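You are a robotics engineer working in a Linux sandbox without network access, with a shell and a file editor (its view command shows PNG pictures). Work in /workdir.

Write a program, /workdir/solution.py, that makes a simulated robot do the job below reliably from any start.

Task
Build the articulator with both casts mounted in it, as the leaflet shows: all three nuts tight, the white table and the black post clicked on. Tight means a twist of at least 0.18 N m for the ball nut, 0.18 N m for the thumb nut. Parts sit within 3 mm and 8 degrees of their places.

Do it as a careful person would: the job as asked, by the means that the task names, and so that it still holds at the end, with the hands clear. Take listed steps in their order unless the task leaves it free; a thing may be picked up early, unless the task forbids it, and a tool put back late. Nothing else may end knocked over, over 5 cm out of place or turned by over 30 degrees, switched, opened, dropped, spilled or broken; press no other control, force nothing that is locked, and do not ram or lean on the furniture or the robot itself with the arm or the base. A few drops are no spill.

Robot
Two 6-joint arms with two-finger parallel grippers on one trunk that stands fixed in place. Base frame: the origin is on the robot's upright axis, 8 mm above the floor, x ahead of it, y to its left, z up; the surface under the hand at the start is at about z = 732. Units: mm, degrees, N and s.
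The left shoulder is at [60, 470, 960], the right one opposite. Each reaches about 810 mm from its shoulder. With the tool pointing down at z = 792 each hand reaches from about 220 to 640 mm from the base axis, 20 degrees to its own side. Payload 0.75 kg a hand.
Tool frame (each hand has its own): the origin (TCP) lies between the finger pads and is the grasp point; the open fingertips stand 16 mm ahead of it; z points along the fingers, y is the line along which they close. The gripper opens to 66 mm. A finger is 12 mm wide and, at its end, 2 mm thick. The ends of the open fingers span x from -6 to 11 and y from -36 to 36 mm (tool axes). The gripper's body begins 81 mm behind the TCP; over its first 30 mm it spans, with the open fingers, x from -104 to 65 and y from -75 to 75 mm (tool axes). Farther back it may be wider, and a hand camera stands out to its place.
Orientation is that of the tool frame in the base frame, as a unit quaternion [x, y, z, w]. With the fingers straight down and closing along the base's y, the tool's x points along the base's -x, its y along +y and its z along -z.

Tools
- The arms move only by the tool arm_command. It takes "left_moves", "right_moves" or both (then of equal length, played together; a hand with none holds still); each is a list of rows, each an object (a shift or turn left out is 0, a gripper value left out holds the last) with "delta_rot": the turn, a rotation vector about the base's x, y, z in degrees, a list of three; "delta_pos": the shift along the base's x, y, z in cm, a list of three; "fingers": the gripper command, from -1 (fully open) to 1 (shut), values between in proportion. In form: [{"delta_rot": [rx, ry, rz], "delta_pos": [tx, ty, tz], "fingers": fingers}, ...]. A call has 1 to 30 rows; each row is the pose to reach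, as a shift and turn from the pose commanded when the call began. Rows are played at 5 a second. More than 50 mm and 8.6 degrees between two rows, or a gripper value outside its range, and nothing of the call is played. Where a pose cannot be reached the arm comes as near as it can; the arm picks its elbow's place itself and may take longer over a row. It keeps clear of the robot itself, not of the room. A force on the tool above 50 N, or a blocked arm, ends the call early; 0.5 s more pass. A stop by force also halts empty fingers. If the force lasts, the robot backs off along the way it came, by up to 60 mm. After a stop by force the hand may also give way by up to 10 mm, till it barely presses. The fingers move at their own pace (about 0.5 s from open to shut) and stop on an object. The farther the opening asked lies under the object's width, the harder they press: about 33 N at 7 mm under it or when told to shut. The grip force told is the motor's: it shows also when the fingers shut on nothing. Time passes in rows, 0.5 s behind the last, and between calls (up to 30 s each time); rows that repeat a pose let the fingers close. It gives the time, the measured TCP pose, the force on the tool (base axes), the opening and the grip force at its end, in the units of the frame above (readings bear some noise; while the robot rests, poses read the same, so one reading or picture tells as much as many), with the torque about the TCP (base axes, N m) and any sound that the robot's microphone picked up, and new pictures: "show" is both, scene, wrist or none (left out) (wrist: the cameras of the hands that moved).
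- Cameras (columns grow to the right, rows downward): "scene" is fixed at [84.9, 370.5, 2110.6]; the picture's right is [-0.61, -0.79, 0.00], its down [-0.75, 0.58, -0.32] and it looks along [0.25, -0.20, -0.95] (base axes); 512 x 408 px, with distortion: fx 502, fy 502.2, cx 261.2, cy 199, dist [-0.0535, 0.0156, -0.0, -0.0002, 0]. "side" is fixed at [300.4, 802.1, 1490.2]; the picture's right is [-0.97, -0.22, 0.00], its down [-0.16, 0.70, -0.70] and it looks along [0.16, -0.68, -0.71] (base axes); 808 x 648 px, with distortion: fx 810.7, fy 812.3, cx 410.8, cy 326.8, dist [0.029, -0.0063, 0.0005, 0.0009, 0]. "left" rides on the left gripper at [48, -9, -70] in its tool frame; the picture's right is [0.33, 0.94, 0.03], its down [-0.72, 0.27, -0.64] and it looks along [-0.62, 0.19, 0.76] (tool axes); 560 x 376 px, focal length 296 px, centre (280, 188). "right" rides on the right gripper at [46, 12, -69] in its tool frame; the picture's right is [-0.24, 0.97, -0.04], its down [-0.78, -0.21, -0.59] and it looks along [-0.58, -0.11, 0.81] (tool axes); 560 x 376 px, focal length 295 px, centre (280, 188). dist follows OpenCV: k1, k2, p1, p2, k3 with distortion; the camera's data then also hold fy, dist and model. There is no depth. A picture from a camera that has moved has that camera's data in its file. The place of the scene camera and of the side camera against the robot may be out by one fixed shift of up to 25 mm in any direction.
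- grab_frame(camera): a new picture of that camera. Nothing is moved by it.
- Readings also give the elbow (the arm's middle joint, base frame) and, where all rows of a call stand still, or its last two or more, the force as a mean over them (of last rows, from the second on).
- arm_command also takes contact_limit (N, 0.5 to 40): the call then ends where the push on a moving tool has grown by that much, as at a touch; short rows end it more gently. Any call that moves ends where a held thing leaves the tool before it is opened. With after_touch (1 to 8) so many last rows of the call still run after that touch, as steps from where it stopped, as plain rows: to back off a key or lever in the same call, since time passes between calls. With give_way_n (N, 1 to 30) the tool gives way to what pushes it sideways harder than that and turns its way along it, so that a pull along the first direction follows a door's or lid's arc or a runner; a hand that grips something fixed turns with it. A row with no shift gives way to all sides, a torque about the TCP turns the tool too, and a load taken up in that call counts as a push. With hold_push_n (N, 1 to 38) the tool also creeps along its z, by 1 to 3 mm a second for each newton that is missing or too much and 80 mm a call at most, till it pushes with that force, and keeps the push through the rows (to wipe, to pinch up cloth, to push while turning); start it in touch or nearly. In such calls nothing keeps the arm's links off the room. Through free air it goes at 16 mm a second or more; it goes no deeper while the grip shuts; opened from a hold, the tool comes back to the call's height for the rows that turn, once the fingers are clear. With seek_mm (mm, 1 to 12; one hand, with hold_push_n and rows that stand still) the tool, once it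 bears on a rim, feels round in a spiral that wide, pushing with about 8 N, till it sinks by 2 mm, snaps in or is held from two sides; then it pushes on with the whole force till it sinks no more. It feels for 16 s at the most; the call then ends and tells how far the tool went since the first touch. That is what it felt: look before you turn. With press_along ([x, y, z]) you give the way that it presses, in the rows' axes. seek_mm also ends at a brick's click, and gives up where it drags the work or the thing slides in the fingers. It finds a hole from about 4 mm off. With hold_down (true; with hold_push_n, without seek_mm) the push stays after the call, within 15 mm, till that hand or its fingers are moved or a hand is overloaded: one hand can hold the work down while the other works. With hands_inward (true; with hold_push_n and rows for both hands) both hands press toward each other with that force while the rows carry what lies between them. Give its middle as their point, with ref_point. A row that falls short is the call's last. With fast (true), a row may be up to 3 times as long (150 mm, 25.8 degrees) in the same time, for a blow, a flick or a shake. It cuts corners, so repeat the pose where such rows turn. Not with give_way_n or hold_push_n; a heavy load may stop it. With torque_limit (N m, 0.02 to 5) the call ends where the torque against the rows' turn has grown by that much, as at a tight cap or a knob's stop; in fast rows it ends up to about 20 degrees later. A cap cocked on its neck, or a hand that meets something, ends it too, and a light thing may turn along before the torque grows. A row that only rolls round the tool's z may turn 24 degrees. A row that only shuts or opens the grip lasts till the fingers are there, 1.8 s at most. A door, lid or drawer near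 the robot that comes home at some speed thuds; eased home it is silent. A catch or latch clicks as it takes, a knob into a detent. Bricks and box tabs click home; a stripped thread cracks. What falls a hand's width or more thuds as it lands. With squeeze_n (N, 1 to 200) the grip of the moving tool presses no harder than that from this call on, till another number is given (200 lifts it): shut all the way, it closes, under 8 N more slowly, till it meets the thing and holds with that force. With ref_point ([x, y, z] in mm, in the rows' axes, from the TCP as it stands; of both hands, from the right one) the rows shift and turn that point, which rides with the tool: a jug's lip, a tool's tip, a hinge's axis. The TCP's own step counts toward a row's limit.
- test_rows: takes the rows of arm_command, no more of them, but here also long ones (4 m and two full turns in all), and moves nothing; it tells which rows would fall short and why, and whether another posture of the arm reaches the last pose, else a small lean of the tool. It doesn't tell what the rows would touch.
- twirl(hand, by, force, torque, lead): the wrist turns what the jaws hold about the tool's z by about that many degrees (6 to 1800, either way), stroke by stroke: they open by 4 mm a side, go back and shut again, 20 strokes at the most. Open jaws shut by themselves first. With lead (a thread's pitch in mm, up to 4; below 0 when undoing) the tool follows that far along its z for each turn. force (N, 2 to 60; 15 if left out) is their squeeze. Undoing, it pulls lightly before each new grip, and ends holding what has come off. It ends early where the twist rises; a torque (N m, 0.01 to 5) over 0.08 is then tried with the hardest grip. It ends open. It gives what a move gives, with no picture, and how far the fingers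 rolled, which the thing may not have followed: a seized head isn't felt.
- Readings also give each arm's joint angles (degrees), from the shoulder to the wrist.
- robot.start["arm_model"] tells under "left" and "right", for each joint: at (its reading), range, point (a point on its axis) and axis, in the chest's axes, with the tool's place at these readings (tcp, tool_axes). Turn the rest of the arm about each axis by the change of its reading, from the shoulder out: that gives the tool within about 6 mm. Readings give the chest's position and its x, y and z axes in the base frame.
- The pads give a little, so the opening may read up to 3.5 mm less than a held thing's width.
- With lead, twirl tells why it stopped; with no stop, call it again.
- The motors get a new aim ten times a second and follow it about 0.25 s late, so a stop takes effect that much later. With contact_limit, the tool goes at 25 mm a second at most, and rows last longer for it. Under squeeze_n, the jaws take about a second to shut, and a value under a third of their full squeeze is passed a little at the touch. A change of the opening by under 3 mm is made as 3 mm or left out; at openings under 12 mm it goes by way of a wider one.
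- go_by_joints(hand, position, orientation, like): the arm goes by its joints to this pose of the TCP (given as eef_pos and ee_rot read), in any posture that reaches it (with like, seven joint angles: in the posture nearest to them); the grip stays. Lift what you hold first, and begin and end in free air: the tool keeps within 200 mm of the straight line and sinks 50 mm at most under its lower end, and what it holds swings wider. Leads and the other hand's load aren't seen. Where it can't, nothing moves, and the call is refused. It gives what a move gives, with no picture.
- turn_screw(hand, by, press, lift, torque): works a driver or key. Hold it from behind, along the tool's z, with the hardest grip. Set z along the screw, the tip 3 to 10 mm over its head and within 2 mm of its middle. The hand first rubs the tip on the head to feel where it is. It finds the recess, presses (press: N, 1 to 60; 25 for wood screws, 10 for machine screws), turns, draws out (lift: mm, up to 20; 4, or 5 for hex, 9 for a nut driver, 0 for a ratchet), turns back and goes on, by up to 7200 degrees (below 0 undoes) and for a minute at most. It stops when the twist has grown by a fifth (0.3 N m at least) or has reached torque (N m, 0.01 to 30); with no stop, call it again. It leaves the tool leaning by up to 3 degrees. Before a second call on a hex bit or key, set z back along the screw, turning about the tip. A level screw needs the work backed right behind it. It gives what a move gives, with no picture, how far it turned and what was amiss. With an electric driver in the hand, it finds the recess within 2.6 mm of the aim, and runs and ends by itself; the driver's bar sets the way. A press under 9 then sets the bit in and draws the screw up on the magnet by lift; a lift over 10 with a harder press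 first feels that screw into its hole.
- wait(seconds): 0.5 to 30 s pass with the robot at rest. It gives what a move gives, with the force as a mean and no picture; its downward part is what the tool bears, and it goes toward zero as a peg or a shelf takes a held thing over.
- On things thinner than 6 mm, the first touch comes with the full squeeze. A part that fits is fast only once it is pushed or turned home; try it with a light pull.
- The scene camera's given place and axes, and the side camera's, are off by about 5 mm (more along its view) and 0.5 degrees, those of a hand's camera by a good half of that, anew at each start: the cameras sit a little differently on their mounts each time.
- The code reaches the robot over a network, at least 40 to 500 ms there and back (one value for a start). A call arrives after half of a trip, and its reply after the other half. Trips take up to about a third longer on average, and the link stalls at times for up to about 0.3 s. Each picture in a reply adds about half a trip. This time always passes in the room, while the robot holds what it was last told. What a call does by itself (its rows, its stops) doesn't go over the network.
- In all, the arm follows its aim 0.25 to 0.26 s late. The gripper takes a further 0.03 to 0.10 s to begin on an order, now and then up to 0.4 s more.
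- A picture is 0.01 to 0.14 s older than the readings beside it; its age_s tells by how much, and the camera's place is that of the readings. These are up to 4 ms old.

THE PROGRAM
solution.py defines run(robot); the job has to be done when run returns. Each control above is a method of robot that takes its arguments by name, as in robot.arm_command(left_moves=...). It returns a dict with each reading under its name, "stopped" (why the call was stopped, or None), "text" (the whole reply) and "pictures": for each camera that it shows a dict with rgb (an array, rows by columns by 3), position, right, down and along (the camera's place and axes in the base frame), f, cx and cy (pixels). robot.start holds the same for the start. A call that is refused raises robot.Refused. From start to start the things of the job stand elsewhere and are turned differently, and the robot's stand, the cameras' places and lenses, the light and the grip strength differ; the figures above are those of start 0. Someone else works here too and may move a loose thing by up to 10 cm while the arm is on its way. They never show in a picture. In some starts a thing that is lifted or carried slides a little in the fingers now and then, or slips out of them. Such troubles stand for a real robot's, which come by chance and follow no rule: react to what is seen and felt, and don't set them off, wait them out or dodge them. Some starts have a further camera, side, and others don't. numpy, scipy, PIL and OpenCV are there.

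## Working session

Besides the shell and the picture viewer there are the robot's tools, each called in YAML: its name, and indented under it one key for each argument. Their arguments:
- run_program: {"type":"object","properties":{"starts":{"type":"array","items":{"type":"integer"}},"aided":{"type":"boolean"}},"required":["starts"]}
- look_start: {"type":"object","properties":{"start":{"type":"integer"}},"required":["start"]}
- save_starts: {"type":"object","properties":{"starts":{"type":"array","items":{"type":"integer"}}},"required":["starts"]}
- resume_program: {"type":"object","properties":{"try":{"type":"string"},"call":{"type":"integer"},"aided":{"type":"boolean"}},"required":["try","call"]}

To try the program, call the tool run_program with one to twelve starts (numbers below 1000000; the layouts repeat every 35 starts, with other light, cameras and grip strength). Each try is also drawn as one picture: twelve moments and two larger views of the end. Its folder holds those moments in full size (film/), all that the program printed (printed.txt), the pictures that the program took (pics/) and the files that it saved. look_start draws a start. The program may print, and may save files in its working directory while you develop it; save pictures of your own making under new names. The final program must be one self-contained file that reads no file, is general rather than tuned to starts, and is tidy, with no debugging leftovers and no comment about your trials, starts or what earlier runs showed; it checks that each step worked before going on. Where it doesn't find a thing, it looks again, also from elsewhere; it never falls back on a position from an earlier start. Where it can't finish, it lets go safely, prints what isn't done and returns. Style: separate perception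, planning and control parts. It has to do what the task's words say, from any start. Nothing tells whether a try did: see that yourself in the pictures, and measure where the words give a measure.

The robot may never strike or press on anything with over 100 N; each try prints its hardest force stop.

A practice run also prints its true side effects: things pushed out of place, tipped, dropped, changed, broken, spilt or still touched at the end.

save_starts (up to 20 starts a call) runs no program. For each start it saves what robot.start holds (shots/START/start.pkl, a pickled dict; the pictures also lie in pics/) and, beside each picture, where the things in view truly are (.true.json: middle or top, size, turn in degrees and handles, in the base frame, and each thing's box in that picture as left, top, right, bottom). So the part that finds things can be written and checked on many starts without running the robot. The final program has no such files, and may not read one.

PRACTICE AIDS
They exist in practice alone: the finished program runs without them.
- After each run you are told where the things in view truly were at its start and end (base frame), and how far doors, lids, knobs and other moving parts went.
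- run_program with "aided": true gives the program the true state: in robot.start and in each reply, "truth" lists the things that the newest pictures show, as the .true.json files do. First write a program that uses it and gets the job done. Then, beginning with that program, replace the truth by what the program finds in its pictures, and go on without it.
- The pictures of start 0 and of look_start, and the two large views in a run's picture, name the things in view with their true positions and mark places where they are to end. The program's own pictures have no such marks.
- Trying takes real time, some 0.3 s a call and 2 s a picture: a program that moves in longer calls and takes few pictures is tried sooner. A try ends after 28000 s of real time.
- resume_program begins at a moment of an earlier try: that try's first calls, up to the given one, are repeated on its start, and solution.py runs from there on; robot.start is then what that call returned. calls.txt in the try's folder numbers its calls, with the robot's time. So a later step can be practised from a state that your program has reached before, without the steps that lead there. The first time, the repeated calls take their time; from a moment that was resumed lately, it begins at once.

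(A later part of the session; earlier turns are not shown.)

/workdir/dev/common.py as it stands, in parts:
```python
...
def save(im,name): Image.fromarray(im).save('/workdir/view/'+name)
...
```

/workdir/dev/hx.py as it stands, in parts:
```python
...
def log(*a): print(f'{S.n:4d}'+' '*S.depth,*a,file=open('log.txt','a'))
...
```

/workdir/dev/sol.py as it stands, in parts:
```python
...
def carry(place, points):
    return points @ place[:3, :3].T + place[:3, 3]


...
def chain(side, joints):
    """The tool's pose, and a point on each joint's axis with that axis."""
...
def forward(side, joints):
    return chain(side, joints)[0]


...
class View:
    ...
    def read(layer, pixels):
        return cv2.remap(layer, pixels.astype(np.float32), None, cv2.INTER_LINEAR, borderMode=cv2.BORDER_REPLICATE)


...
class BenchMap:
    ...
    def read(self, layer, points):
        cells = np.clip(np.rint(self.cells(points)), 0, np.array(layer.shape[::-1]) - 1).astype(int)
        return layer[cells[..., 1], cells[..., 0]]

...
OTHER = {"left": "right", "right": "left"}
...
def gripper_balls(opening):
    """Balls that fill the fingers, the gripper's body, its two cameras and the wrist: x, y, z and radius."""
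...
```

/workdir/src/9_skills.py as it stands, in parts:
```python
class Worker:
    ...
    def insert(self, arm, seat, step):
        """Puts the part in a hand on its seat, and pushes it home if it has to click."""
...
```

```bash
cd /workdir; cat src/6_find.py
```

```text
WORK_AREA = np.array([[170.0, -600.0], [790.0, 570.0]])
RACK_HEIGHT = 15.5
RACKED = {WAX: (2.0, 0.5), CROSS_BAR: (1.0, 0.5), ARM: (3.0, 3.0)}  # with the doubt of their height and tilt on a rack


def level_grid(area, step):
    return np.stack(np.meshgrid(*[np.arange(*ends, step) for ends in area.T], [0.0], indexing="ij"), axis=-1)[:, :, 0]


def resting(shape, rotation, spot, scale):
    """The place of a shape that is turned so and rests with its middle over a spot."""
    turned = scale * shape.corners @ rotation.T
    return pose(rotation, spot - (*(scale * rotation @ shape.centre)[:2], turned[:, 2].min() * (rotation[2, 2] < 0.99)))


class Finder:
    """Finds parts whose place is not known: colours propose places, and edges confirm one of them."""

    def __init__(self, world):
        self.world, self.bench = world, None

    def open_pixels(self, shot):
        """Where a shot shows neither a finger nor a known part, nor what lies beside the mapped bench."""
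        world, hand = self.world, self.world.recall(shot)
        back = invert(hand.camera.place())
        mask = cv2.dilate(sum(shot.view.silhouette(*screen[:2]) for screen in hand.finger_screens()), np.ones((9, 9)))
        for part in world.parts:
            if part.kind is not STAND:
                mask |= shot.view.silhouette(part.shape, back @ world.sized(part.place()))
        if self.bench:
            mask |= 1 - self.bench.outline_in(shot.view, back)
        return np.float32(cv2.dilate(mask, np.ones((5, 5))) == 0)

    def tint_map(self, shots, tints, points, expected=0.5):
        """How much more than expected points (bench axes) show these tints in the shots; 0 where they are unseen."""
        votes, weights = 0.0, 0.3
        for shot in shots:
            hand = self.world.recall(shot)
            seen = cv2.transform(np.float32(points), (invert(hand.camera.place()) @ self.world.bench.place())[:3])
            pixels = shot.view.project(seen)
            tint, shown = cv2.split(shot.view.read(cv2.merge([shot.view.tint(tints, hand.bench_colour),
                                                              self.open_pixels(shot)]), pixels))
            shown = shown * shot.view.contains(pixels) * (seen[..., 2] > 20) / (0.5 + (seen[..., 2] / 500) ** 2)
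            votes, weights = votes + shown * (tint - expected), weights + shown
        return np.float32(votes / weights)

    def learn_bench_colour(self, shots):
        for side, hand in self.world.hands.items():
            points = carry(self.world.bench.place(), level_grid(np.array([[300, -500], [600, 500]]), 10.0))
            samples = []
            for shot in (shot for shot in shots if shot.side == side):
                pixels = shot.view.project(carry(invert(self.world.recall(shot).camera.place()), points))
                shown = shot.view.contains(pixels) & (shot.view.read(self.open_pixels(shot), pixels) > 0.9)
                samples.append(shot.view.read(shot.view.image, pixels)[shown])
            hand.bench_colour = np.median(colour_of(np.vstack(samples)), axis=0)

    def support(self, points):
        """The height of the stand's plate at the points that lie over it, else 0."""
        stand = self.world.part(STAND)
        if not stand.parent:
            return np.zeros(points.shape[:-1])
        corner = stand.shape.solids[0].corners.max(0)
        return corner[2] * np.all(np.abs(carry(invert(stand.local), points)[..., :2]) < corner[:2], axis=-1)

    def propose(self, kind, shots, area, posture, height):
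        """The likeliest places (bench axes) for a part in this posture, in groups that differ by yaw alone."""
        patch, tints = kind.look(posture)
        scale, step = self.world.scale, np.clip(patch.radius / 12, 1.5, 4.0)
        rest = self.world.sized(resting(kind.shape, posture, np.zeros(3), scale))
        solids = [carry(rest, solid.corners) for solid in patch.solids]
        widest = max(solids, key=lambda corners: np.ptp(corners[:, 0]) * np.ptp(corners[:, 1]))
        spots = level_grid(area, step)
        spots[..., 2] = self.support(spots) if height is None else height
        tints = self.tint_map(shots, tints, spots + UP * (widest[:, 2].max() - 0.3 * np.ptp(widest[:, 2])))
        half = int(scale * patch.radius / step) + 5
        period = max(kind.period, 1) if abs(posture[2, 2]) > 0.99 else 360
        yaws = np.arange(0, period, 10 if kind.shape.radius > 60 else 15)
        scores = [contrast_map(tints, [(corners @ rot_z(yaw).T)[:, 1::-1] / step for corners in solids], half, 3)
                  for yaw in yaws]
        best, groups = np.max(scores, axis=0), []
        while len(groups) < 4 and best.max() > 0.12:
            cell = np.unravel_index(best.argmax(), best.shape)
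            groups.append([resting(kind.shape, rot_z(yaw) @ posture, spots[cell], scale)
                           for yaw, score in zip(yaws, scores) if score[cell] > best[cell] - 0.1])
            nearby = np.linalg.norm(spots - spots[cell], axis=-1) < 0.4 * kind.shape.radius
            best[nearby | (best < 0.5 * best[cell])] = 0
        return groups

    def choose(self, part, guesses, shots, enough=0.25, odds=lambda: 1.0):
        """Believes that one of the guesses which the shots bear out best, if they bear out any.

        A guess is a place in the bench's axes, and by how much its height and its tilt may be off."""
        world, belief = self.world, self.world.belief
        before, riders = belief.snapshot(), [rider for rider in world.riders(part) if rider.kind.period]
        best = enough, before
        for place, (rise, tilt) in guesses:
            level = pose(place[:3, :3].T, world.scale * part.shape.centre * (1, 1, place[2, 2] < 0.99))
            size = 1.5 + part.shape.radius / 40
            deviations = spread((size, size, 0.05 + rise), (tilt, tilt, max(tilt, 5.0)))
            belief.restart(part, world.bench, place, deviations, level)
            evidence = 0.0
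            for shot in sorted(shots, key=lambda shot: -self.outlook(shot, part)):
                evidence += world.see(shot, part, 0.15 if riders else 0.4, 0.15)
                evidence += sum(world.see(shot, rider) for rider in riders)
            evidence /= 1 + tilt / 60
            if evidence > best[0] and evidence * odds() > best[0]:
                best = evidence * odds(), belief.snapshot()
            belief.restore(before)
        belief.restore(best[1])
        if best[1] is before:
            return 0.0
        world.correct_turn(shots, part)
        return best[0]

    def outlook(self, shot, part):
        """The share of a part's corners that lie in a shot, clear of the fingers."""
        hand = self.world.hands[shot.side]
        camera = forward(shot.side, shot.joints + hand.arm.errors[:6]) @ hand.camera.local
        corners = carry(invert(camera) @ part.place(), part.shape.corners[::4])
        return np.mean(shot.view.contains(shot.view.project(corners), 10) & ~hidden(corners, hand.finger_screens()))

    def find(self, part, shots):
        """Looks all over the bench for a part that lies as the kit is laid out."""
        kind, batches = part.kind, [shots] if self.world.parts else [[shot] for shot in shots]
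        places = [place for batch in batches
                  for group in self.propose(kind, batch, WORK_AREA, rot_y(90 * (kind is POST)),
                                            RACK_HEIGHT if kind in RACKED else None)[:4 if batch is shots else 1]
                  for place in group]
        self.choose(part, product(places, [RACKED.get(kind, (0, 0))]), shots)

    def find_pin(self, shots):
        """Looks for the pin at both ends of its stand, which also settles which way round that stands."""
        pin, stand = self.world.part(PIN), self.world.part(STAND)
        holder, turned = shift(*stand.shape.solids[1].centre[:2], 8.4), stand.local @ pose(rot_z(180))
        self.choose(pin, product([stand.local @ holder, turned @ holder], [(1.0, 1.0)]), shots, -1.0)
        if pin.known and np.linalg.norm((pin.local - turned @ holder)[:3, 3]) < 30:
            self.world.belief.restart(stand, self.world.bench, turned, spread(1.0, 1.0))

    def find_kit(self, shots):
        for part in self.world.kit:
            if not part.known and part.kind is not PIN:
                self.find(part, shots)
            elif not part.known and self.world.part(STAND).known:
                self.find_pin(shots)

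    def find_frame(self, shots, area):
        """Looks for the frame, also by way of the uppermost part on it that is not round."""
        frame = self.world.part(FRAME)
        places = sum(self.propose(FRAME, shots, area, np.eye(3), 0.0), [])
        riders = [rider for rider in self.world.riders(frame) if rider.kind.period]
        if riders:
            top = max(riders, key=lambda rider: rider.local[2, 3])
            back = invert(pose(rot_z(heading(top.local[:3, 0])), top.local[:3, 3]))
            tops = sum(self.propose(top.kind, shots, area, np.eye(3), top.local[2, 3])[:2], [])
            places += [place @ twin @ back for place in tops for twin in twins(top.kind)]
        return self.choose(frame, product(places, [(0, 0)]), shots)

    def suspects(self, kind, shots, area):
        """Points over the bench where something unknown of a part's size and colours shows, the likeliest first."""
        heights = np.array([6.0, 14, 24, 36, 50, 68, 88, 110, 135])
        spots, blur = level_grid(area, 3.0) + heights[:, None, None, None] * UP, 0.12 * kind.shape.girth
        layers = np.split(self.tint_map(shots, kind.any_look[1], np.vstack(spots), 0.05), len(heights))
        scores = [cv2.GaussianBlur(layer, (0, 0), blur) - cv2.GaussianBlur(layer, (0, 0), 3 * blur) for layer in layers]
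        scores, found = np.array(scores) * (1 - spots[..., 2] / 400), []
        while len(found) < 3 and scores.max() > 0.04:
            found.append(spots[np.unravel_index(scores.argmax(), scores.shape)])
            scores[np.linalg.norm((spots - found[-1])[..., :2], axis=-1) < 20 + kind.shape.radius] = 0
        if kind in (COLUMN, PIN):  # while they stand, only their tops show well
            groups = self.propose(kind, shots, area, np.eye(3), None)[:2]
            found[1:1] = [carry(group[0], kind.shape.centre) for group in groups]
        return found

    def postures(self, kind, count, slant):
        """Random postures in which a part lies on a face of its hull, or slants off one."""
        random, hull = self.world.random, ConvexHull(kind.shape.corners)
        a, b, c = np.moveaxis(hull.points[hull.simplices], 1, 0)
        areas = np.linalg.norm(np.cross(b - a, c - a), axis=1)
        ups = -hull.equations[random.choice(len(areas), count, p=areas / areas.sum()), :3]
        ups[::8] = UP
        ups = unit(ups + slant * random.normal(size=ups.shape))
        if kind in (COLUMN, CROSS_BAR, WAX):  # alike at top and bottom
            ups[:, 2] = np.abs(ups[:, 2])
        aheads = unit(np.cross(random.normal(size=ups.shape), ups))
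        return np.stack([aheads, np.cross(ups, aheads), ups], axis=1)

    def coverage(self, shot, kind, spot, rotations, centres):
        """How much more of a part's colours lies inside its silhouette than around it, by rotation and centre."""
        hand, view, (shape, tints) = self.world.recall(shot), shot.view, kind.any_look
        back = invert(hand.camera.place()) @ self.world.bench.place()
        cell = min(shape.radius / 14, shape.girth / 7)
        half = int(1.3 * shape.radius / cell) + 3
        middle, zoom = view.project(carry(back, spot)), carry(back, spot)[2] / view.focal / cell
        tint = (view.tint(tints, hand.bench_colour) - 0.3) * self.open_pixels(shot)
        tint = cv2.GaussianBlur(tint, (0, 0), 0.4 / zoom)
        tint = cv2.warpAffine(tint, np.column_stack([zoom * np.eye(2), 2 * half - zoom * middle]), (4 * half, 4 * half))
        scores = []
        for rotation, points in zip(rotations, centres):
            bodies = [spot + self.world.scale * (solid.corners - shape.centre) @ rotation.T for solid in shape.solids]
            outlines = [zoom * (view.project(carry(back, corners)) - middle) for corners in bodies]
            matches = contrast_map(tint, outlines, half, 2)
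            scores.append(view.read(matches, zoom * (view.project(carry(back, points[None])) - middle) + 2 * half)[0])
        return np.array(scores)

    def tumbles(self, kind, shots, spot, flat):
        """The best guesses at a part near a spot (bench axes), flat on the bench or else leaning on something."""
        shape, scale = kind.shape, self.world.scale
        rotations = self.postures(kind, (1200 if kind.period else 600) // (1 + flat), 0.0 if flat else 0.35)
        reach = 8 + 0.9 * shape.radius - 0.4 * shape.girth
        grid = level_grid(spot[:2] + [[-reach], [reach]], shape.girth / 8).reshape(-1, 3)
        rests = [resting(shape, rotation, np.zeros(3), scale) for rotation in rotations]
        lowest = np.array([carry(rest, scale * shape.centre)[2:] for rest in rests])
        heights = lowest + self.support(spot) if flat else np.maximum(lowest, spot[2] - 20) + (0, 7, 15, 24)
        centres = np.float32(grid + heights[..., None, None] * UP).reshape(len(rotations), -1, 3)
        scores = sum(self.coverage(shot, kind, spot, rotations, centres) for shot in shots)
        best, guesses, doubt = scores.max(axis=1), [], (0.7, 0.7) if flat else (4.0, 9.0)
        while len(guesses) < 16 and best.max() > max(0.0, 0.5 * scores.max()):
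            rotation, centre = rotations[best.argmax()], centres[best.argmax(), scores[best.argmax()].argmax()]
            guesses.append((pose(rotation, centre - scale * rotation @ shape.centre), doubt))
            best[np.sum(rotations * rotation, axis=1)[:, 0 if kind.period else 2:].min(axis=1) > 0.94] = 0
        return guesses

    def gleam(self, shot, part):
        """How much brighter than its body the upper arm is where its hinge caps should show."""
        hand = self.world.recall(shot)
        place = self.world.sized(invert(hand.camera.place()) @ part.place())
        points = carry(place, np.vstack([HINGE_CAPS, HINGE_CAPS * (0.65, 1, 0.9)]))
        pixels = shot.view.project(points)
        shown = (shot.view.contains(pixels) & ~hidden(points, hand.finger_screens())).reshape(2, -1).all(axis=0)
        caps, body = colour_of(shot.view.read(shot.view.image, pixels.reshape(2, -1, 2)))[..., 0]
        return (caps - body)[shown].sum()

    def plausibility(self, part, shots):
        """A factor that drops if a part is not upright, sinks into the bench, or leaves edges within it unexplained."""
        world, unexplained = self.world, []
        for shot in shots:
            hand = world.recall(shot)
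            place = invert(hand.camera.place()) @ part.place()
            edges = np.linalg.norm(shot.view.grain, axis=2) ** 2 * shot.view.silhouette(part.shape, world.sized(place))
            drawn = np.zeros(edges.shape, np.uint8)
            drawn[tuple(np.rint(Contour(shot.view, part.shape, place, world.scale).pixels).astype(int).T[::-1])] = 1
            unexplained.append(edges[cv2.dilate(drawn, disc(4)) == 0].sum() / (edges.sum() + 1))
        if part.kind is ARM and upright(part.local) and sum(self.gleam(shot, part) for shot in shots) < 0:
            return 0.3
        sunk = -carry(world.sized(part.local), part.shape.corners)[:, 2].min()
        odds = np.interp(sunk, (2, 6), (1, 0.6)) * (1 if part.local[2, 2] > 0.98 else 0.92)
        return odds * (1 - 0.7 * np.median(unexplained))

    def find_tumbled(self, part, shots, spot):
        """Looks for a part in any posture in close shots of a spot, and where it was last."""
        guesses = self.tumbles(part.kind, shots, spot, True) + self.tumbles(part.kind, shots, spot, False)
        area = spot[:2] + np.multiply([[-1], [1]], max(45, part.shape.radius))
        for height in (None, RACK_HEIGHT) if part.kind in RACKED else (None,):
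            groups = self.propose(part.kind, shots, area, np.eye(3), height)
            guesses += [(place, (2.0, 0.7)) for group in groups[:2] for place in group[:6]]
        guesses.append((invert(self.world.bench.place()) @ part.place(), (2.0, 3.0)))
        return self.choose(part, guesses, shots, 0.15, lambda: self.plausibility(part, shots))


class BenchMap:
    """Where the bench is bare, and what stands on it or near it besides the parts."""

    STEP = 2.5
    GROOVES = [oblong(12, -45, 45, 0) + (x, 0, 0) for x in (-19, 19)]  # between the rails that bear the cross bar
    ROBOT = [block(212, 900, 700, 855, -25), *[drum(95, 855, 1010, x, y, 12) for x, y, _ in SHOULDER.values()]]

    def __init__(self, finder, shots):
        self.world = finder.world
        self.spots = level_grid(WORK_AREA, self.STEP)
        bare = np.uint8(finder.tint_map(shots, ("bench", "shade"), self.spots) > 0.02)
        racks = np.uint8(finder.tint_map(shots, ("teal",), self.spots + 10 * UP) > 0.02)
        paper = finder.tint_map(shots, ("white", "steel", "floor"), self.spots)
        perched = [part for part in self.world.parts if part.kind in RACKED]
        standing = self.footprints({part: part.place() for part in self.world.parts if part not in perched})
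        covered = self.footprints({part: part.place() for part in perched})
        racks = cv2.morphologyEx(racks & ~cv2.dilate(standing, disc(3)), cv2.MORPH_OPEN, disc(1))
        racks = cv2.morphologyEx(racks | covered, cv2.MORPH_CLOSE, disc(3))
        known = cv2.dilate(standing | racks, disc(4))
        leaflets = self.find_leaflet(bare | known, np.where(known, -0.5, paper))
        self.solids = self.ROBOT + leaflets
        self.bare = cv2.morphologyEx(bare | cv2.dilate(standing, disc(2)), cv2.MORPH_CLOSE, disc(4)) & ~racks
        self.ground = cv2.erode(cv2.morphologyEx(self.bare | racks, cv2.MORPH_CLOSE, disc(20)), disc(2))
        tall = (1 - cv2.morphologyEx(self.bare | racks, cv2.MORPH_CLOSE, disc(6))) * (self.spots[..., 0] > 520)
        for leaflet in leaflets:
            tall &= ~cv2.dilate(self.draw([leaflet.corners]), disc(4))
        tall = np.minimum(15 * tall + 2 * self.STEP * cv2.distanceTransform(tall, cv2.DIST_L2, 3), 160)
        bars = [part.place() for part in perched if part.kind is CROSS_BAR]
        grooves = self.draw(carry(bar, groove) for bar in bars for groove in self.GROOVES)
        self.heights = np.maximum(np.float32(racks * (RACK_HEIGHT - 9.0 * grooves)), tall)
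        self.broad_heights = cv2.dilate(self.heights, disc(7))

    def find_leaflet(self, bare, paper):
        """The wedge under the leaflet, which leans back from a long straight edge of paper on the bench."""
        foot = self.spots[2:-2][(paper[4:] > 0.05) & (bare[:-4] > 0)]
        foot = foot[(np.abs(foot[:, 0] - 620) < 140) & (np.abs(foot[:, 1]) < 380)]
        bins = np.arange(300.0, 900.0, 2.0)
        votes = [(counts.max(), yaw, bins[counts.argmax()] + 1) for yaw in np.arange(-30, 30, 0.5)
                 for counts in [np.convolve(np.histogram(foot @ rot_z(yaw)[:, 0], bins)[0], np.ones(3), "same")]]
        count, yaw, distance = max(votes)
        if count < 40:
            return []
        points = self.spots @ rot_z(yaw)
        strip = np.abs(points[..., 0] - distance - 9) < 6
        order = np.argsort(points[strip][:, 1])
        along, total = points[strip][order, 1], np.cumsum(1 - 2.0 * bare[strip][order] * (paper[strip][order] < 0.05))
        middle = np.searchsorted(along, np.median([y for x, y, _ in foot @ rot_z(yaw) if abs(x - distance) < 4]))
        ends = along[total[:middle + 1].argmin()], along[middle + total[middle:].argmax()]
        corners = [(distance + back, y, z) for y in ends for back, z in ((0, 0), (150, 0), (150, 275))]
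        return [Solid(carry(self.world.bench.place() @ pose(rot_z(yaw)), np.array(corners)))]

    def cells(self, points):
        return (points[..., 1::-1] - WORK_AREA[0, ::-1]) / self.STEP

    def read(self, layer, points):
        cells = np.clip(np.rint(self.cells(points)), 0, np.array(layer.shape[::-1]) - 1).astype(int)
        return layer[cells[..., 1], cells[..., 0]]

    def draw(self, bodies):
        mask = np.zeros(self.spots.shape[:2], np.uint8)
        for corners in bodies:
            fill(mask, self.cells(corners))
        return mask

    def outline_in(self, view, back):
        """The pixels of a view that show the bench or what lies on it. `back` is the base in the camera's axes."""
        square = np.array([(x, y, 0.0) for x in (300, 500) for y in (-100, 100)])
        seen = carry(back @ self.world.bench.place(), square)
        pixels = view.focal * seen[:, :2] / seen[:, 2:] + view.centre
        mask = cv2.warpPerspective(self.ground, cv2.findHomography(self.cells(square), pixels)[0], tuple(view.size))
        return mask & ~view.silhouette(self, back)

    def footprints(self, layout):
        return self.draw(carry(self.world.sized(place), solid.corners)
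                         for part, place in layout.items() for solid in part.shape.solids)

    def room(self, layout):
        """For each spot, how far the bare bench reaches around it."""
        free = cv2.copyMakeBorder((self.bare & ~self.footprints(layout))[1:-1, 1:-1], 1, 1, 1, 1, cv2.BORDER_CONSTANT)
        return self.STEP * cv2.distanceTransform(free, cv2.DIST_L2, 5)
```

```bash
cd /workdir; W=170 ./lg 9_start164 111 185 "settle\|look frame"; echo ...; W=170 ./lg 9_start164 345 410 "settle\|look frame"; echo; W=170 ./lg 9_start165 92 122 "settle\|look frame"; sed -n 15,38p src/5_world.py
```

```text
 111 look cross bar 0.20 bel (245.6 -20.6 819.5) y90 t0.4 | d (-2.6 1.6 -0.5) y90 t0 inframe (0 53.7 80.3) loc (-0.2 54.5 81.2)
 111 DUMP == ball nut t 345.4 real 655
 111 pick left ball nut lean 0 tilt 0 q [-56. 37. 97. 6. 47. 142.]
 112 look ball nut 0.47 bel (325.3 111.2 755.2) y1 t0 | d (-2.3 0.8 1.8) y122 t0
 113 look ball nut 0.40 bel (325.3 111.2 755.2) y1 t0 | d (-2.3 0.8 1.8) y122 t0
 115 shut 24.8 F(1.8 -4.7 10) T0.04 w23.2 tip(325.8 110.6 743.3)
 116 burden 0 
 116 look ball nut 0.24 bel (325.5 109.6 786.2) y2 t0.4 | d (-2.5 1.4 0.8) y121 t0
 116 screw
 116 hover
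 119 look ball nut 0.23 bel (247.2 -74.4 876.2) y-69 t0.7 | d (-3.2 1.4 0.8) y51 t1
 119 touch
 123 press right 20 F(-9.4 -11.7 28.8) T-0.17 w0 tip(334.7 -18.8 751.9)
 124 look ball nut 0.23 bel (246.9 -74.5 877) y-69 t0.4 | d (-2.9 1.5 0) y51 t1
 125 look ball nut 0.22 bel (244.6 -73.3 852.2) y-69 t0.3 | d (-2.6 1.3 -0.2) y51 t1
 132 lower True (0 -0.4 -1.3) lean 0 tilt 0 F(1.9 -11 12.7) T0.06 w23.2 tip(245 -73 830.6)
 135 spin True -64 F(-2.9 9.5 5.3) T0.02 w23.2 tip(244.8 -72.6 830.2)
 140 ASTRAY left [-0.7 -4.3 7.6 -1.2 -2.9 10.1] [ -73. 57. 35. 7. 88. -175.]
 141 !! stopped in row 3 (left hand): the force on the tool changed by as much as was asked; the commanded pose now lies on the row's line, as far along as the tool got 
 142 look ball nut 0.32 bel (245.2 -73.2 843.5) y90 t0 | d (-3.2 2.2 -0.5) y-51 t0 inframe (-52.5 54.7 96.5) loc (-53.6 54.5 96.6)
 148 shut 24.8 F(5.6 -17.6 3.1) T0.03 w23.6 tip(245.4 -74.4 833.3)
 150 spin True -87 F(4.2 -15.7 6.6) T0.09 w23.6 tip(244.2 -74.2 833.1)
 155 ASTRAY left [-0.8 -2.2 2.9 -0.3 0.2 9.9] [ -73. 55. 40. 6. 85. -175.]
 156 !! stopped in row 3 (left hand): the force on the tool changed by as much as was asked; the commanded pose now lies on the row's line, as far along as the tool got 
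 157 look ball nut 0.29 bel (245.5 -73.5 843.4) y90 t0.1 | d (-2.5 1.5 -0.4) y-128 t0 inframe (-53.5 53.7 96.4) loc (-53.9 54.2 96.4)
 163 shut 24.8 F(-0.1 0.8 -1.6) T01 w23.2 tip(245.4 -74.5 832.4)
 165 spin True -86 F(-5.4 15.5 -0.8) T01 w23.2 tip(245.1 -73.4 833.7)
 170 ASTRAY left [-0.8 -2.5 2.6 -0.2 0. 10. ] [ -73. 55. 40. 6. 85. -175.]
 171 !! stopped in row 2 (left hand): the force on the tool changed by as much as was asked; the commanded pose now lies on the row's line, as far along as the tool got 
 172 look ball nut 0.28 bel (245.5 -73.9 843.1) y90 t0.1 | d (-2.5 0.9 -1.1) y152 t0 inframe (-53.5 53.7 95.4) loc (-54.2 54.3 96.2)
 178 shut 24.8 F(4.1 -13 0.2) T0.08 w23.6 tip(245.4 -74.7 833.1)
 180 spin True -69 F(-0.2 0.6 1.8) T0.04 w23.6 tip(244.4 -74.1 832.8)
 185 ASTRAY left [-0.6 -4.1 6.9 -1.4 -2.5 10.1] [ -73. 57. 35. 7. 87. -175.]
...
 346 ASTRAY left [ 0. -6.8 13.3 -1.4 -7.4 10. ] [ -73. 64. 22. 7. 94. -175.]
 347 !! stopped in row 2 (left hand): the force on the tool changed by as much as was asked; the commanded pose now lies on the row's line, as far along as the tool got 
 348 look ball nut 0.26 bel (249.6 -82.2 840.4) y94 t0.1 | d (-2.6 1.2 -1.4) y-143 t0 inframe (-52.7 54.5 92.4) loc (-53.9 54.5 93.2)
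 353 shut 24.8 F(1.4 -8.6 -0.2) T0.05 w23.9 tip(249.6 -83.5 829.5)
 355 spin True -94 F(2.8 -15.3 5.9) T0.07 w23.9 tip(247.9 -82.7 829.1)
 355 let_go
 359 ASTRAY left [-0.5 -1.3 -3.9 0. 5.4 82.4] [ -73. 61. 28. 8. 91. -175.]
 360 !! stopped in row 1 (left hand): the force on the tool changed by as much as was asked; the commanded pose now lies on the row's line, as far along as the tool got 
 365 TROUBLE the ball nut does not get tight
 365 recover
 370 DUMP == ball nut t 778.9 real 1108
 370 screw
 370 hover
 371 touch
 375 press right 20 F(-6.7 -5.9 27.3) T-0.15 w0 tip(335.5 -23.1 752.1)
 379 look ball nut 0.30 bel (250 -83.1 840.2) y94 t0.1 | d (-2 1.1 -1.2) y145 t0 inframe (-53.8 53.6 92.4) loc (-53.9 54.3 92.9)
 385 shut 24.8 F(-5.5 17 0.1) T0 w23.6 tip(250.1 -84 829.4)
 387 spin True -70 F(-6.6 19.8 -6.9) T0.02 w23.2 tip(248.5 -82.8 829.3)
 392 ASTRAY left [-0.6 -2.5 2.3 -0.6 0.3 10.1] [ -73. 60. 31. 7. 88. -175.]
 393 !! stopped in row 1 (left hand): the force on the tool changed by as much as was asked; the commanded pose now lies on the row's line, as far along as the tool got 
 394 look ball nut 0.29 bel (249.9 -83.1 839.7) y94 t0.1 | d (-2.9 1.1 -1.7) y49 t0 inframe (-53.8 54.6 91.4) loc (-53.9 54.4 92.4)
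 400 shut 24.8 F(-3.7 14.4 -3.5) T06 w23.2 tip(250.1 -82 828.2)
 402 spin True -94 F(4.8 -16 3.7) T0.07 w23.2 tip(249.2 -82.1 826.6)
 407 ASTRAY left [-0.6 -3.3 4.8 -0.5 -1.9 10. ] [ -73. 61. 29. 6. 90. -175.]
 408 !! stopped in row 2 (left hand): the force on the tool changed by as much as was asked; the commanded pose now lies on the row's line, as far along as the tool got 
 409 look ball nut 0.28 bel (249.8 -83 839.7) y94 t0 | d (-2.8 2 -1.7) y-21 t0 inframe (-52.8 54.5 91.4) loc (-53.7 54.6 92.3)

 93 look column 0.22 bel (370.9 -201.6 793.5) y75 t0.3 | d (9.1 3.6 -0.5) y-37 t0 inframe (53.5 53.6 14.9) loc (53.9 54.9 15.8)
 93 DUMP == cross bar t 277.8 real 565
 93 pick right cross bar lean 38 tilt -14 q [44. 67. 39. -7. 32. -9.]
 95 look cross bar 0.31 bel (602 30.3 767) y53 t0.1 | d (3 9.7 0) y53 t0
 96 look cross bar 0.31 bel (601.8 30.2 767.1) y53 t0.3 | d (3.2 9.8 -0.1) y53 t0
 98 ASTRAY right [-0.2 -1.7 2.6 -0. -1.5 0.1] [44. 67. 37. -8. 34. -9.]
 99 !! stopped in row 2 (right hand): the force on the tool changed by as much as was asked; the commanded pose now lies on the row's line, as far along as the tool got 
 103 shut 21 F(2 2.2 2.4) T01 w0 tip(593.8 16.9 773.8)
 103 TROUBLE the fingers did not close on the cross bar
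 103 recover
 108 DUMP == cross bar t 309.5 real 584
 108 pick right cross bar lean 38 tilt -14 q [44. 67. 39. -7. 32. -9.]
 109 look cross bar -0.23 bel (601.8 30.2 767.1) y53 t0.3 | d (21.2 0.8 -0.1) y74 t0
 109 search
 114 suspects (608.8 -13.8 24) (635.8 67.2 24) (503.8 -19.8 110)
 120 found 0.7 bel (620.4 21.7 766.6) y73 t0.3 | d (2.6 9.3 0.4) y74 t0
 120 TROUBLE the cross bar has been moved
 120 recover


def camera_reading(picture):
    left, _, right = np.linalg.svd(np.array([picture["right"], picture["down"], picture["along"]], float).T)
    return pose(left @ right, picture["position"])


class Part(Link):
    """A thing of the job, with its believed place."""

    def __init__(self, belief, kind):
        super().__init__(belief, None, np.eye(4), np.zeros(6))
        self.kind, self.shape = kind, kind.shape
        self.clicked_on = self.clingy = False

    @property
    def known(self):
        return self.parent.known if isinstance(self.parent, Part) else self.parent is not None

    def lose(self):
        """From now on its place is unknown. It keeps the one where it was last."""
        self.local, self.parent = self.place(), None
```

```bash
cd /workdir; awk '$1>=131&&$1<=141' runs/049_start164/aims.txt; awk '$1==123' runs/049_start164/aims.txt; echo; awk '$1>=95&&$1<=108' runs/049_start165/aims.txt; cd runs/049_start165; ls film; python -c "
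from PIL import Image
a=[Image.open(f) for f in ('o0095_cross.jpg','o0096_cross.jpg','o0109_cross.jpg')]
import glob
a.append(Image.open(sorted(glob.glob('film/*'))[1]))
im=Image.new('RGB',(1680,1128))
for i,x in enumerate(a): im.paste(x.resize((840,564)),(840*(i%2),564*(i//2)))
im.save('/workdir/view/a.png')"
```

```text
131 1 1 -73.38 53.08 43.18 5.99 83.46 -164.98 -73.28 53.52 44.5 5.51 82.49 -165.1 -3.2 11.0 0.1 -0.17 -0.07 -0.04 0.0 400.9
132 1 1 -73.25 53.4 44.6 6.04 82.03 -164.97 -73.28 53.87 44.6 5.61 82.01 -165.1 1.9 -11.0 12.7 0.21 0.23 0.06 0.0 402.4
135 1 1 -73.23 53.8 44.49 4.99 82.46 163.03 -73.22 54.11 44.22 5.99 81.32 -64.3 -2.9 9.5 5.3 -0.08 0.12 0.02 0.0 410.4
136 1 1 -73.18 52.36 43.54 6.05 81.77 163.03 -73.46 54.13 44.19 6.61 81.27 -64.1 -8.1 19.0 -3.3 -0.06 0.17 0.04 0.0 411.5
137 1 1 -73.18 52.36 43.54 6.05 81.77 163.03 -73.34 54.1 44.21 7.19 80.42 -64.1 -0.4 0.6 -2.5 0.25 0.19 0.06 0.0 412.8
139 1 1 -73.3 50.76 42.26 7.25 82.34 -64.02 -72.89 56.72 34.81 6.9 87.51 -175.2 1.1 -4.0 1.1 0.03 -0.01 -0.06 0.0 417.5
140 1 1 -73.55 51.11 41.78 5.76 84.84 -165.14 -72.88 56.76 34.59 6.91 87.72 -175.2 -5.6 16.8 -0.6 -0.2 -0.1 0.0 0.0 418.4
141 1 0 -72.9 55.47 33.2 6.86 88.78 -175.2 -72.9 56.8 33.58 6.8 88.77 -175.2 -4.6 14.3 -3.5 -0.15 -0.14 0.03 0.0 419.9
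123 0 1 48.33 66.06 48.79 23.19 85.78 58.58 48.44 63.5 47.72 25.08 86.72 58.6 -9.4 -11.7 28.8 0.3 0.17 -0.17 0.0 390.3

95 0 1 44.5 52.51 60.29 -10.3 25.24 -5.2 44.36 53.57 60.18 -10.01 26.19 -5.5 -10.5 -10.9 2.5 -0.19 0.19 -0.09 0.0 290.8
96 0 1 43.95 61.33 46.98 -7.94 28.99 -7.85 43.97 61.8 47.98 -7.7 28.79 -8.0 -14.6 -13.2 2.3 0.16 -0.16 0.04 0.0 292.6
97 0 1 43.83 66.72 38.61 -7.24 32.02 -8.89 43.96 67.46 39.19 -7.31 32.11 -8.8 -15.7 -15.7 2.9 0.16 -0.15 0.02 0.0 294.7
98 0 1 43.81 64.13 39.03 -7.68 31.77 -8.92 43.98 67.29 36.9 -7.6 33.5 -9.0 -10.6 -10.7 0.0 0.15 -0.2 0.05 0.0 296.0
99 0 0 43.97 66.04 37.36 -7.93 32.4 -8.8 43.97 67.48 37.78 -7.91 32.59 -8.8 13.4 12.7 -2.2 -0.17 0.2 -0.02 0.0 297.1
100 0 1 43.74 64.52 39.19 -7.24 31.71 -9.12 43.92 66.4 41.02 -7.8 30.92 -8.1 16.8 17.8 -6.4 -0.18 0.24 -0.06 0.0 298.4
101 0 1 43.74 66.88 38.35 -7.33 32.12 -9.07 43.91 66.28 40.17 -7.8 31.68 -8.2 -9.6 -10.2 3.3 0.11 0.01 -0.02 0.0 299.8
102 0 1 43.74 67.14 38.09 -7.24 32.25 -9.23 43.92 66.32 40.11 -7.9 31.5 -8.2 1.6 3.2 2.3 -0.24 0.18 -0.04 0.0 301.1
103 0 1 43.74 67.14 38.09 -7.24 32.25 -9.23 43.92 66.29 40.13 -8.2 31.53 -8.2 2.0 2.2 2.4 0.02 0.04 -0.01 0.0 302.4
104 0 1 43.91 65.0 39.39 -8.09 31.51 -9.23 43.92 66.38 41.08 -8.5 30.79 -8.4 12.3 12.8 -4.2 0.03 0.07 0.01 0.0 303.6
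105 0 1 43.91 65.0 39.39 -8.09 31.51 -9.23 43.82 66.11 41.99 -8.8 29.99 -8.3 16.8 15.8 -3.1 -0.17 0.22 -0.04 0.0 304.9
106 0 1 43.82 64.83 41.26 -8.69 29.97 -9.23 43.84 66.02 42.29 -9.09 29.59 -8.5 14.0 14.5 -1.7 -0.15 0.25 -0.09 0.0 306.0
107 0 1 43.84 62.69 42.33 -8.62 30.35 -8.91 43.81 64.85 43.48 -8.9 29.7 -8.7 14.6 13.7 -7.0 0.16 -0.19 0.05 0.0 307.3
108 0 1 44.58 48.75 62.26 -11.97 24.3 -4.98 44.37 50.93 62.62 -12.1 24.51 -4.7 13.1 13.4 -3.7 -0.14 0.21 -0.06 0.0 309.5
00_0s.png
01_42s.png
02_138s.png
03_197s.png
04_285s.png
05_405s.png
06_629s.png
07_873s.png
08_1091s.png
09_1280s.png
10_1578s.png
11_1834s.png
```

View /workdir/view/a.png

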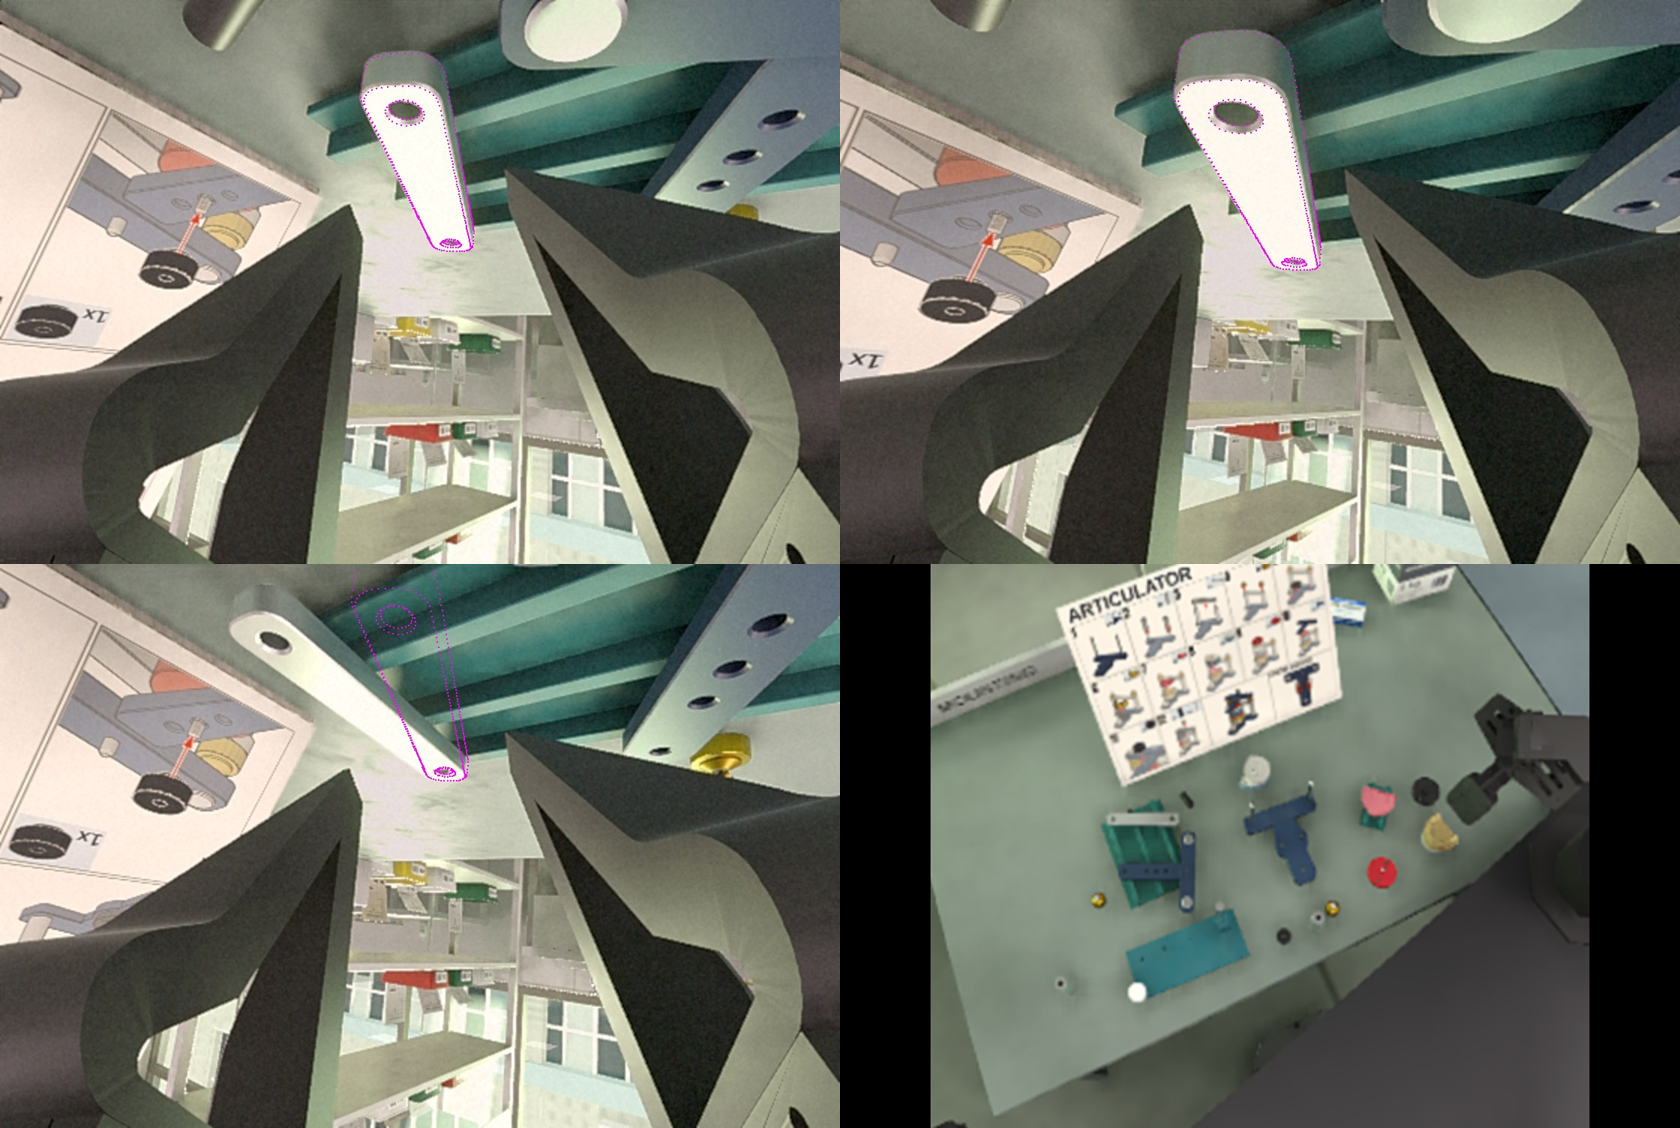

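```bash
cd /workdir/dev; cat > /tmp/t2.py <<'E'
import sys; sys.path.insert(0,'/workdir/dev')
import hx
from hx import *
def segd(p,a,b):
    t=np.clip((p-a)@(b-a)/((b-a)@(b-a)),0,1); return np.linalg.norm(p-a-t[:,None]*(b-a),axis=1)
b=gripper_balls(24)
for d in sorted(glob.glob('/workdir/runs/04[0-9]_*'))+sorted(glob.glob('/workdir/runs/03[5-9]_*')):
    if not os.path.exists(d+'/aims.txt'): continue
    A=np.loadtxt(d+'/aims.txt'); L=open(d+'/log.txt').read().split('\n')
    if A.ndim<2: continue
    press=None; out=[]
    for l in L:
        w=l.split()
        if len(w)>3 and w[1]=='press' and w[3]=='20': press=(w[2],A[A[:,0]==int(w[0])][0,9:15])
        if 'DUMP' in l: press=None; first=True
        if len(w)>3 and w[1]=='spin' and press and first:
            first=False
            q=A[A[:,0]==int(w[0])][0,9:15]; side=OTHER[press[0]]
            P=chain(press[0],press[1])[1]; T,Q,_=chain(side,q)
            g=[]
            for r in range(-165,166,15):
                pts=carry(forward(side,np.append(q[:5],r)),b[:,:3]); g.append(((segd(pts,P[2],P[3])-b[:,3]).min(),r))
            pts=carry(T,b[:,:3]); here=(segd(pts,P[2],P[3])-b[:,3]).min()
            ff=segd(np.linspace(Q[2],Q[3],20),P[2],P[3]).min()
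            out.append(f'end {w[3]} gap there {here:.0f} min {min(g)[0]:.0f} at {min(g)[1]} ff {ff:.0f}')
    print(d[-12:],' | '.join(out))
E
OPENBLAS_NUM_THREADS=1 python /tmp/t2.py 2>&1 | tail -70
```

```text
040_start126 
040_start131 end 163 gap there 172 min 124 at 15 ff 261 | end 161 gap there 135 min 104 at 60 ff 244
040_start132 end 164 gap there 145 min 97 at -60 ff 236 | end 162 gap there 139 min 94 at -15 ff 232
040_start135 
040_start136 end -71 gap there 141 min 104 at -15 ff 239 | end 162 gap there 135 min 100 at 45 ff 237
040_start137 end -105 gap there 136 min 107 at -15 ff 245
040_start138 end 163 gap there 140 min 94 at -15 ff 235 | end 162 gap there 137 min 85 at -15 ff 208
040_start139 end 163 gap there 151 min 106 at 0 ff 245 | end 163 gap there 130 min 100 at 60 ff 239
041_start126 end 164 gap there 133 min 105 at -105 ff 244 | end 163 gap there 138 min 95 at -45 ff 235
041_start135 end 163 gap there 166 min 116 at 15 ff 247 | end 163 gap there 136 min 86 at -30 ff 210
041_start137 end 163 gap there 154 min 107 at -15 ff 235 | end 162 gap there 131 min 92 at 30 ff 233
041_start138 end 163 gap there 140 min 95 at -15 ff 235 | end 162 gap there 138 min 86 at -15 ff 207
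041_start143 end 163 gap there 146 min 95 at -15 ff 219 | end 163 gap there 169 min 126 at 30 ff 266
041_start151 end 162 gap there 153 min 104 at -15 ff 228 | end 162 gap there 159 min 113 at 15 ff 252
041_start155 end 163 gap there 163 min 117 at 0 ff 255 | end 162 gap there 135 min 106 at 45 ff 249
041_start157 end 164 gap there 158 min 114 at -15 ff 243 | end 162 gap there 140 min 101 at 30 ff 241
043_start142 end 162 gap there 144 min 99 at 0 ff 237 | end 163 gap there 148 min 99 at 0 ff 229
043_start144 end 162 gap there 127 min 80 at -15 ff 219 | end 163 gap there 142 min 104 at 30 ff 246
043_start145 end 164 gap there 166 min 118 at 15 ff 256 | end 162 gap there 128 min 97 at 60 ff 238
043_start146 end 163 gap there 151 min 106 at 0 ff 245 | end 162 gap there 137 min 107 at 60 ff 249
043_start147 end 163 gap there 146 min 102 at 0 ff 244 | end 162 gap there 130 min 78 at -30 ff 195
043_start148 end 162 gap there 161 min 118 at -45 ff 259 | end 163 gap there 152 min 109 at 0 ff 250
043_start149 end 163 gap there 150 min 122 at -105 ff 261 | end 162 gap there 128 min 96 at -75 ff 235
043_start150 end 163 gap there 151 min 107 at 15 ff 237
044_start150 end 163 gap there 152 min 107 at 15 ff 235 | end 163 gap there 156 min 109 at -15 ff 238
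044_start152 end 164 gap there 144 min 92 at -30 ff 207 | end 162 gap there 173 min 123 at 15 ff 262
044_start153 end 162 gap there 162 min 114 at 15 ff 250 | end 163 gap there 147 min 117 at 60 ff 256
044_start154 end 163 gap there 157 min 111 at 15 ff 252 | end 163 gap there 142 min 114 at 45 ff 257
044_start156 end 162 gap there 149 min 107 at -30 ff 250 | end 163 gap there 127 min 76 at -15 ff 195
044_start158 end 162 gap there 148 min 101 at -45 ff 242 | end 162 gap there 163 min 119 at 0 ff 258
044_start159 end 162 gap there 158 min 112 at -60 ff 251 | end 162 gap there 165 min 117 at 15 ff 254
044_start160 end 162 gap there 160 min 116 at 0 ff 253 | end 163 gap there 125 min 77 at -15 ff 209
046_start153 
047_start153 
048_start153 
049_start162 end 162 gap there 157 min 112 at -15 ff 248 | end 162 gap there 149 min 106 at 30 ff 246
049_start163 end 163 gap there 144 min 101 at 0 ff 238 | end 160 gap there 133 min 102 at 45 ff 243
049_start164 end -64 gap there 30 min 25 at -45 ff 141 | end -70 gap there 27 min 21 at -45 ff 129 | end 161 gap there 143 min 96 at -30 ff 223
049_start165 end 162 gap there 131 min 102 at -105 ff 245 | end 161 gap there 127 min 95 at -75 ff 239
049_start166 end 163 gap there 142 min 99 at -15 ff 241 | end 163 gap there 144 min 95 at 0 ff 221
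049_start167 end 163 gap there 146 min 98 at -60 ff 236 | end 162 gap there 139 min 94 at 0 ff 233
049_start168 end 163 gap there 149 min 107 at -15 ff 245 | end 162 gap there 125 min 96 at 45 ff 242
049_start169 end 163 gap there 129 min 77 at -30 ff 200 | end 161 gap there 150 min 103 at 15 ff 245
035_start101 
035_start118 end 163 gap there 157 min 114 at 30 ff 252 | end 163 gap there 131 min 100 at 90 ff 241
/035_start46 end -147 gap there 140 min 103 at -15 ff 227 | end 162 gap there 166 min 121 at 30 ff 259
/035_start49 end 164 gap there 155 min 114 at 30 ff 256 | end -104 gap there 156 min 115 at 60 ff 258
/035_start67 end 29 gap there 140 min 109 at -15 ff 249 | end -160 gap there 129 min 85 at 30 ff 226
/035_start85 end 163 gap there 165 min 120 at 30 ff 258 | end 162 gap there 135 min 107 at 60 ff 249
/035_start91 end -135 gap there 130 min 107 at -105 ff 249 | end -130 gap there 122 min 94 at -45 ff 235
/035_start92 end -154 gap there 152 min 111 at -15 ff 249 | end -130 gap there 151 min 106 at 30 ff 246
/036_start12 
/036_start19 
s/036_start2 
/036_start20 
s/036_start3 
s/036_start5 
s/036_start7 
s/036_start9 
037_start111 end 164 gap there 150 min 105 at 0 ff 244 | end -143 gap there 154 min 109 at 60 ff 250
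037_start128 end 163 gap there 145 min 102 at 0 ff 239 | end 161 gap there 144 min 116 at 45 ff 262 | end 162 gap there 135 min 103 at 45 ff 246
037_start129 
037_start130 end -150 gap there 97 min 91 at -135 ff 214 | end 162 gap there 134 min 106 at -105 ff 248
037_start131 end -107 gap there 148 min 117 at 0 ff 246 | end -134 gap there 159 min 113 at 45 ff 249
037_start132 end 163 gap there 138 min 90 at -45 ff 230 | end 163 gap there 139 min 94 at -15 ff 233
037_start133 end 163 gap there 144 min 97 at -15 ff 229 | end 163 gap there 135 min 104 at 45 ff 250
037_start134 end 164 gap there 101 min 48 at -30 ff 175 | end 163 gap there 148 min 105 at -15 ff 242
```

```bash
cd /workdir; cp dev/sol.py dev/sol_049.py; cat dev/tp.py; cat dev/ed.py; ls runs/*/survey.pkl | wc -l; grep -n "WRIST_TO_TOOL" src/*.py | head -4; grep -n "def span" -A6 src/*.py
```

```text
from tf import *
def desc(leg,p):
    T=p.place()@leg.grasp.tool; tl=np.degrees(np.arcsin(T[2,1])); ln=np.degrees(np.arctan2(-T[2,0],-T[2,2]))
    return f"{leg.side[0]}{ln:.0f}"+(f"t{tl:.0f}" if abs(tl)>1 else '')+(f"({leg.cost:.0f})" if leg.cost>6 else '')
for i in map(int,sys.argv[1:]):
    W,B=fake(i); P=Planner(W,B); F=W.part(FRAME); t=time.time(); site=P.site(); t1=time.time()-t; o=[]; im=mapim(W,B)
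    def bring(p,seat,sides=SHOULDER,step=None):
        s=[]
        for k in range(4):
            leg,c=P.next_leg(p,seat,sides,step)
            if not leg.side: s.append('FAIL'); break
            s.append(desc(leg,p)+(f'd{np.linalg.norm(P.drag(leg.side,p.place())[:3,3]):.0f}' if p is F else '')); p.local=invert(W.bench.place())@leg.place@leg.twin
            if leg.place is seat: break
        p.local=invert(W.bench.place())@seat; o.append(p.kind.name.split()[-1][:3].replace('cas',p.kind.name[:3]).replace('pla',p.kind.name[:3])+':'+'>'.join(s).replace('-0','0'))
    if site is not None: bring(F,site)
    for p,leg in P.clearings(): o.append('CLEAR '+p.kind.name+':'+desc(leg,p)); p.local=invert(W.bench.place())@leg.place@leg.twin
    for st in STEPS:
        p=nearest([p for p in W.parts if p.kind is st.kind and p.parent is W.bench],P.seat(st,F.place()))
        bring(p,P.seat(st,F.place()),P.screwing_sides(st,F.place(),P.layout()) if st.fastening=='screw' else SHOULDER,st); W.belief.hand_over(p,F)
    print(i,f'{t1:.0f}s {time.time()-t-t1:.0f}s',F.place()[:2,3].round(),round(heading(F.place()[:3,0])),*o,flush=True); np.save(f'/tmp/im{i}',im)
def sub(fn,*pairs):
    fn='/workdir/src/'+fn if '/' not in fn else fn
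    s=open(fn).read()
    for a,b in pairs:
        assert s.count(a)==1,(fn,a,s.count(a)); s=s.replace(a,b)
    open(fn,'w').write(s)
def between(fn,a,b,new):
    fn='/workdir/src/'+fn; s=open(fn).read(); i=s.index(a); j=s.index(b,i+1) if b else len(s); open(fn,'w').write(s[:i]+new+s[j:])

def line(fn,*pairs):
    """replaces the line (and as many following ones as the key has trailing '+') that starts with a key"""
    fn='/workdir/src/'+fn; L=open(fn).read().split('\n')
    for key,new in pairs:
        n=len(key)-len(key.rstrip('@')); key=key.rstrip('@')
        I=[i for i,l in enumerate(L) if l.strip().startswith(key)]; assert len(I)==1,(fn,key,I)
        i=I[0]; ind=L[i][:len(L[i])-len(L[i].lstrip())]
        L[i:i+1+n]=[(ind+x if not x.startswith('<') else x[1:]) if x else '' for x in new.split('\n')]
    open(fn,'w').write('\n'.join(L))
101
src/1_geometry.py:95:WRIST_TO_TOOL = 199.8
src/1_geometry.py:110:    return pose(tool, wrist + WRIST_TO_TOOL * tool[:, 2]), points, axes
src/1_geometry.py:119:    x, y, z = np.moveaxis(tools[..., :3, 3] - WRIST_TO_TOOL * tools[..., :3, 2] - SHOULDER[side], -1, 0)
src/5_world.py:80:        return tool[:3, 3] - WRIST_TO_TOOL * tool[:3, 2] - self.arm.stand.local[:3, 3]
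src/5_world.py:78:    def span(self, tool):
src/5_world.py-79-        """The way from the shoulder to the wrist."""
src/5_world.py-80-        return tool[:3, 3] - WRIST_TO_TOOL * tool[:3, 2] - self.arm.stand.local[:3, 3]
src/5_world.py-81-
src/5_world.py-82-    def joints_near(self, tool, reach=602.0):
src/5_world.py-83-        """Like joints_for, but drawn in to a reach and kept off the joints' stops."""
src/5_world.py-84-        x, y, z = self.span(tool)
```

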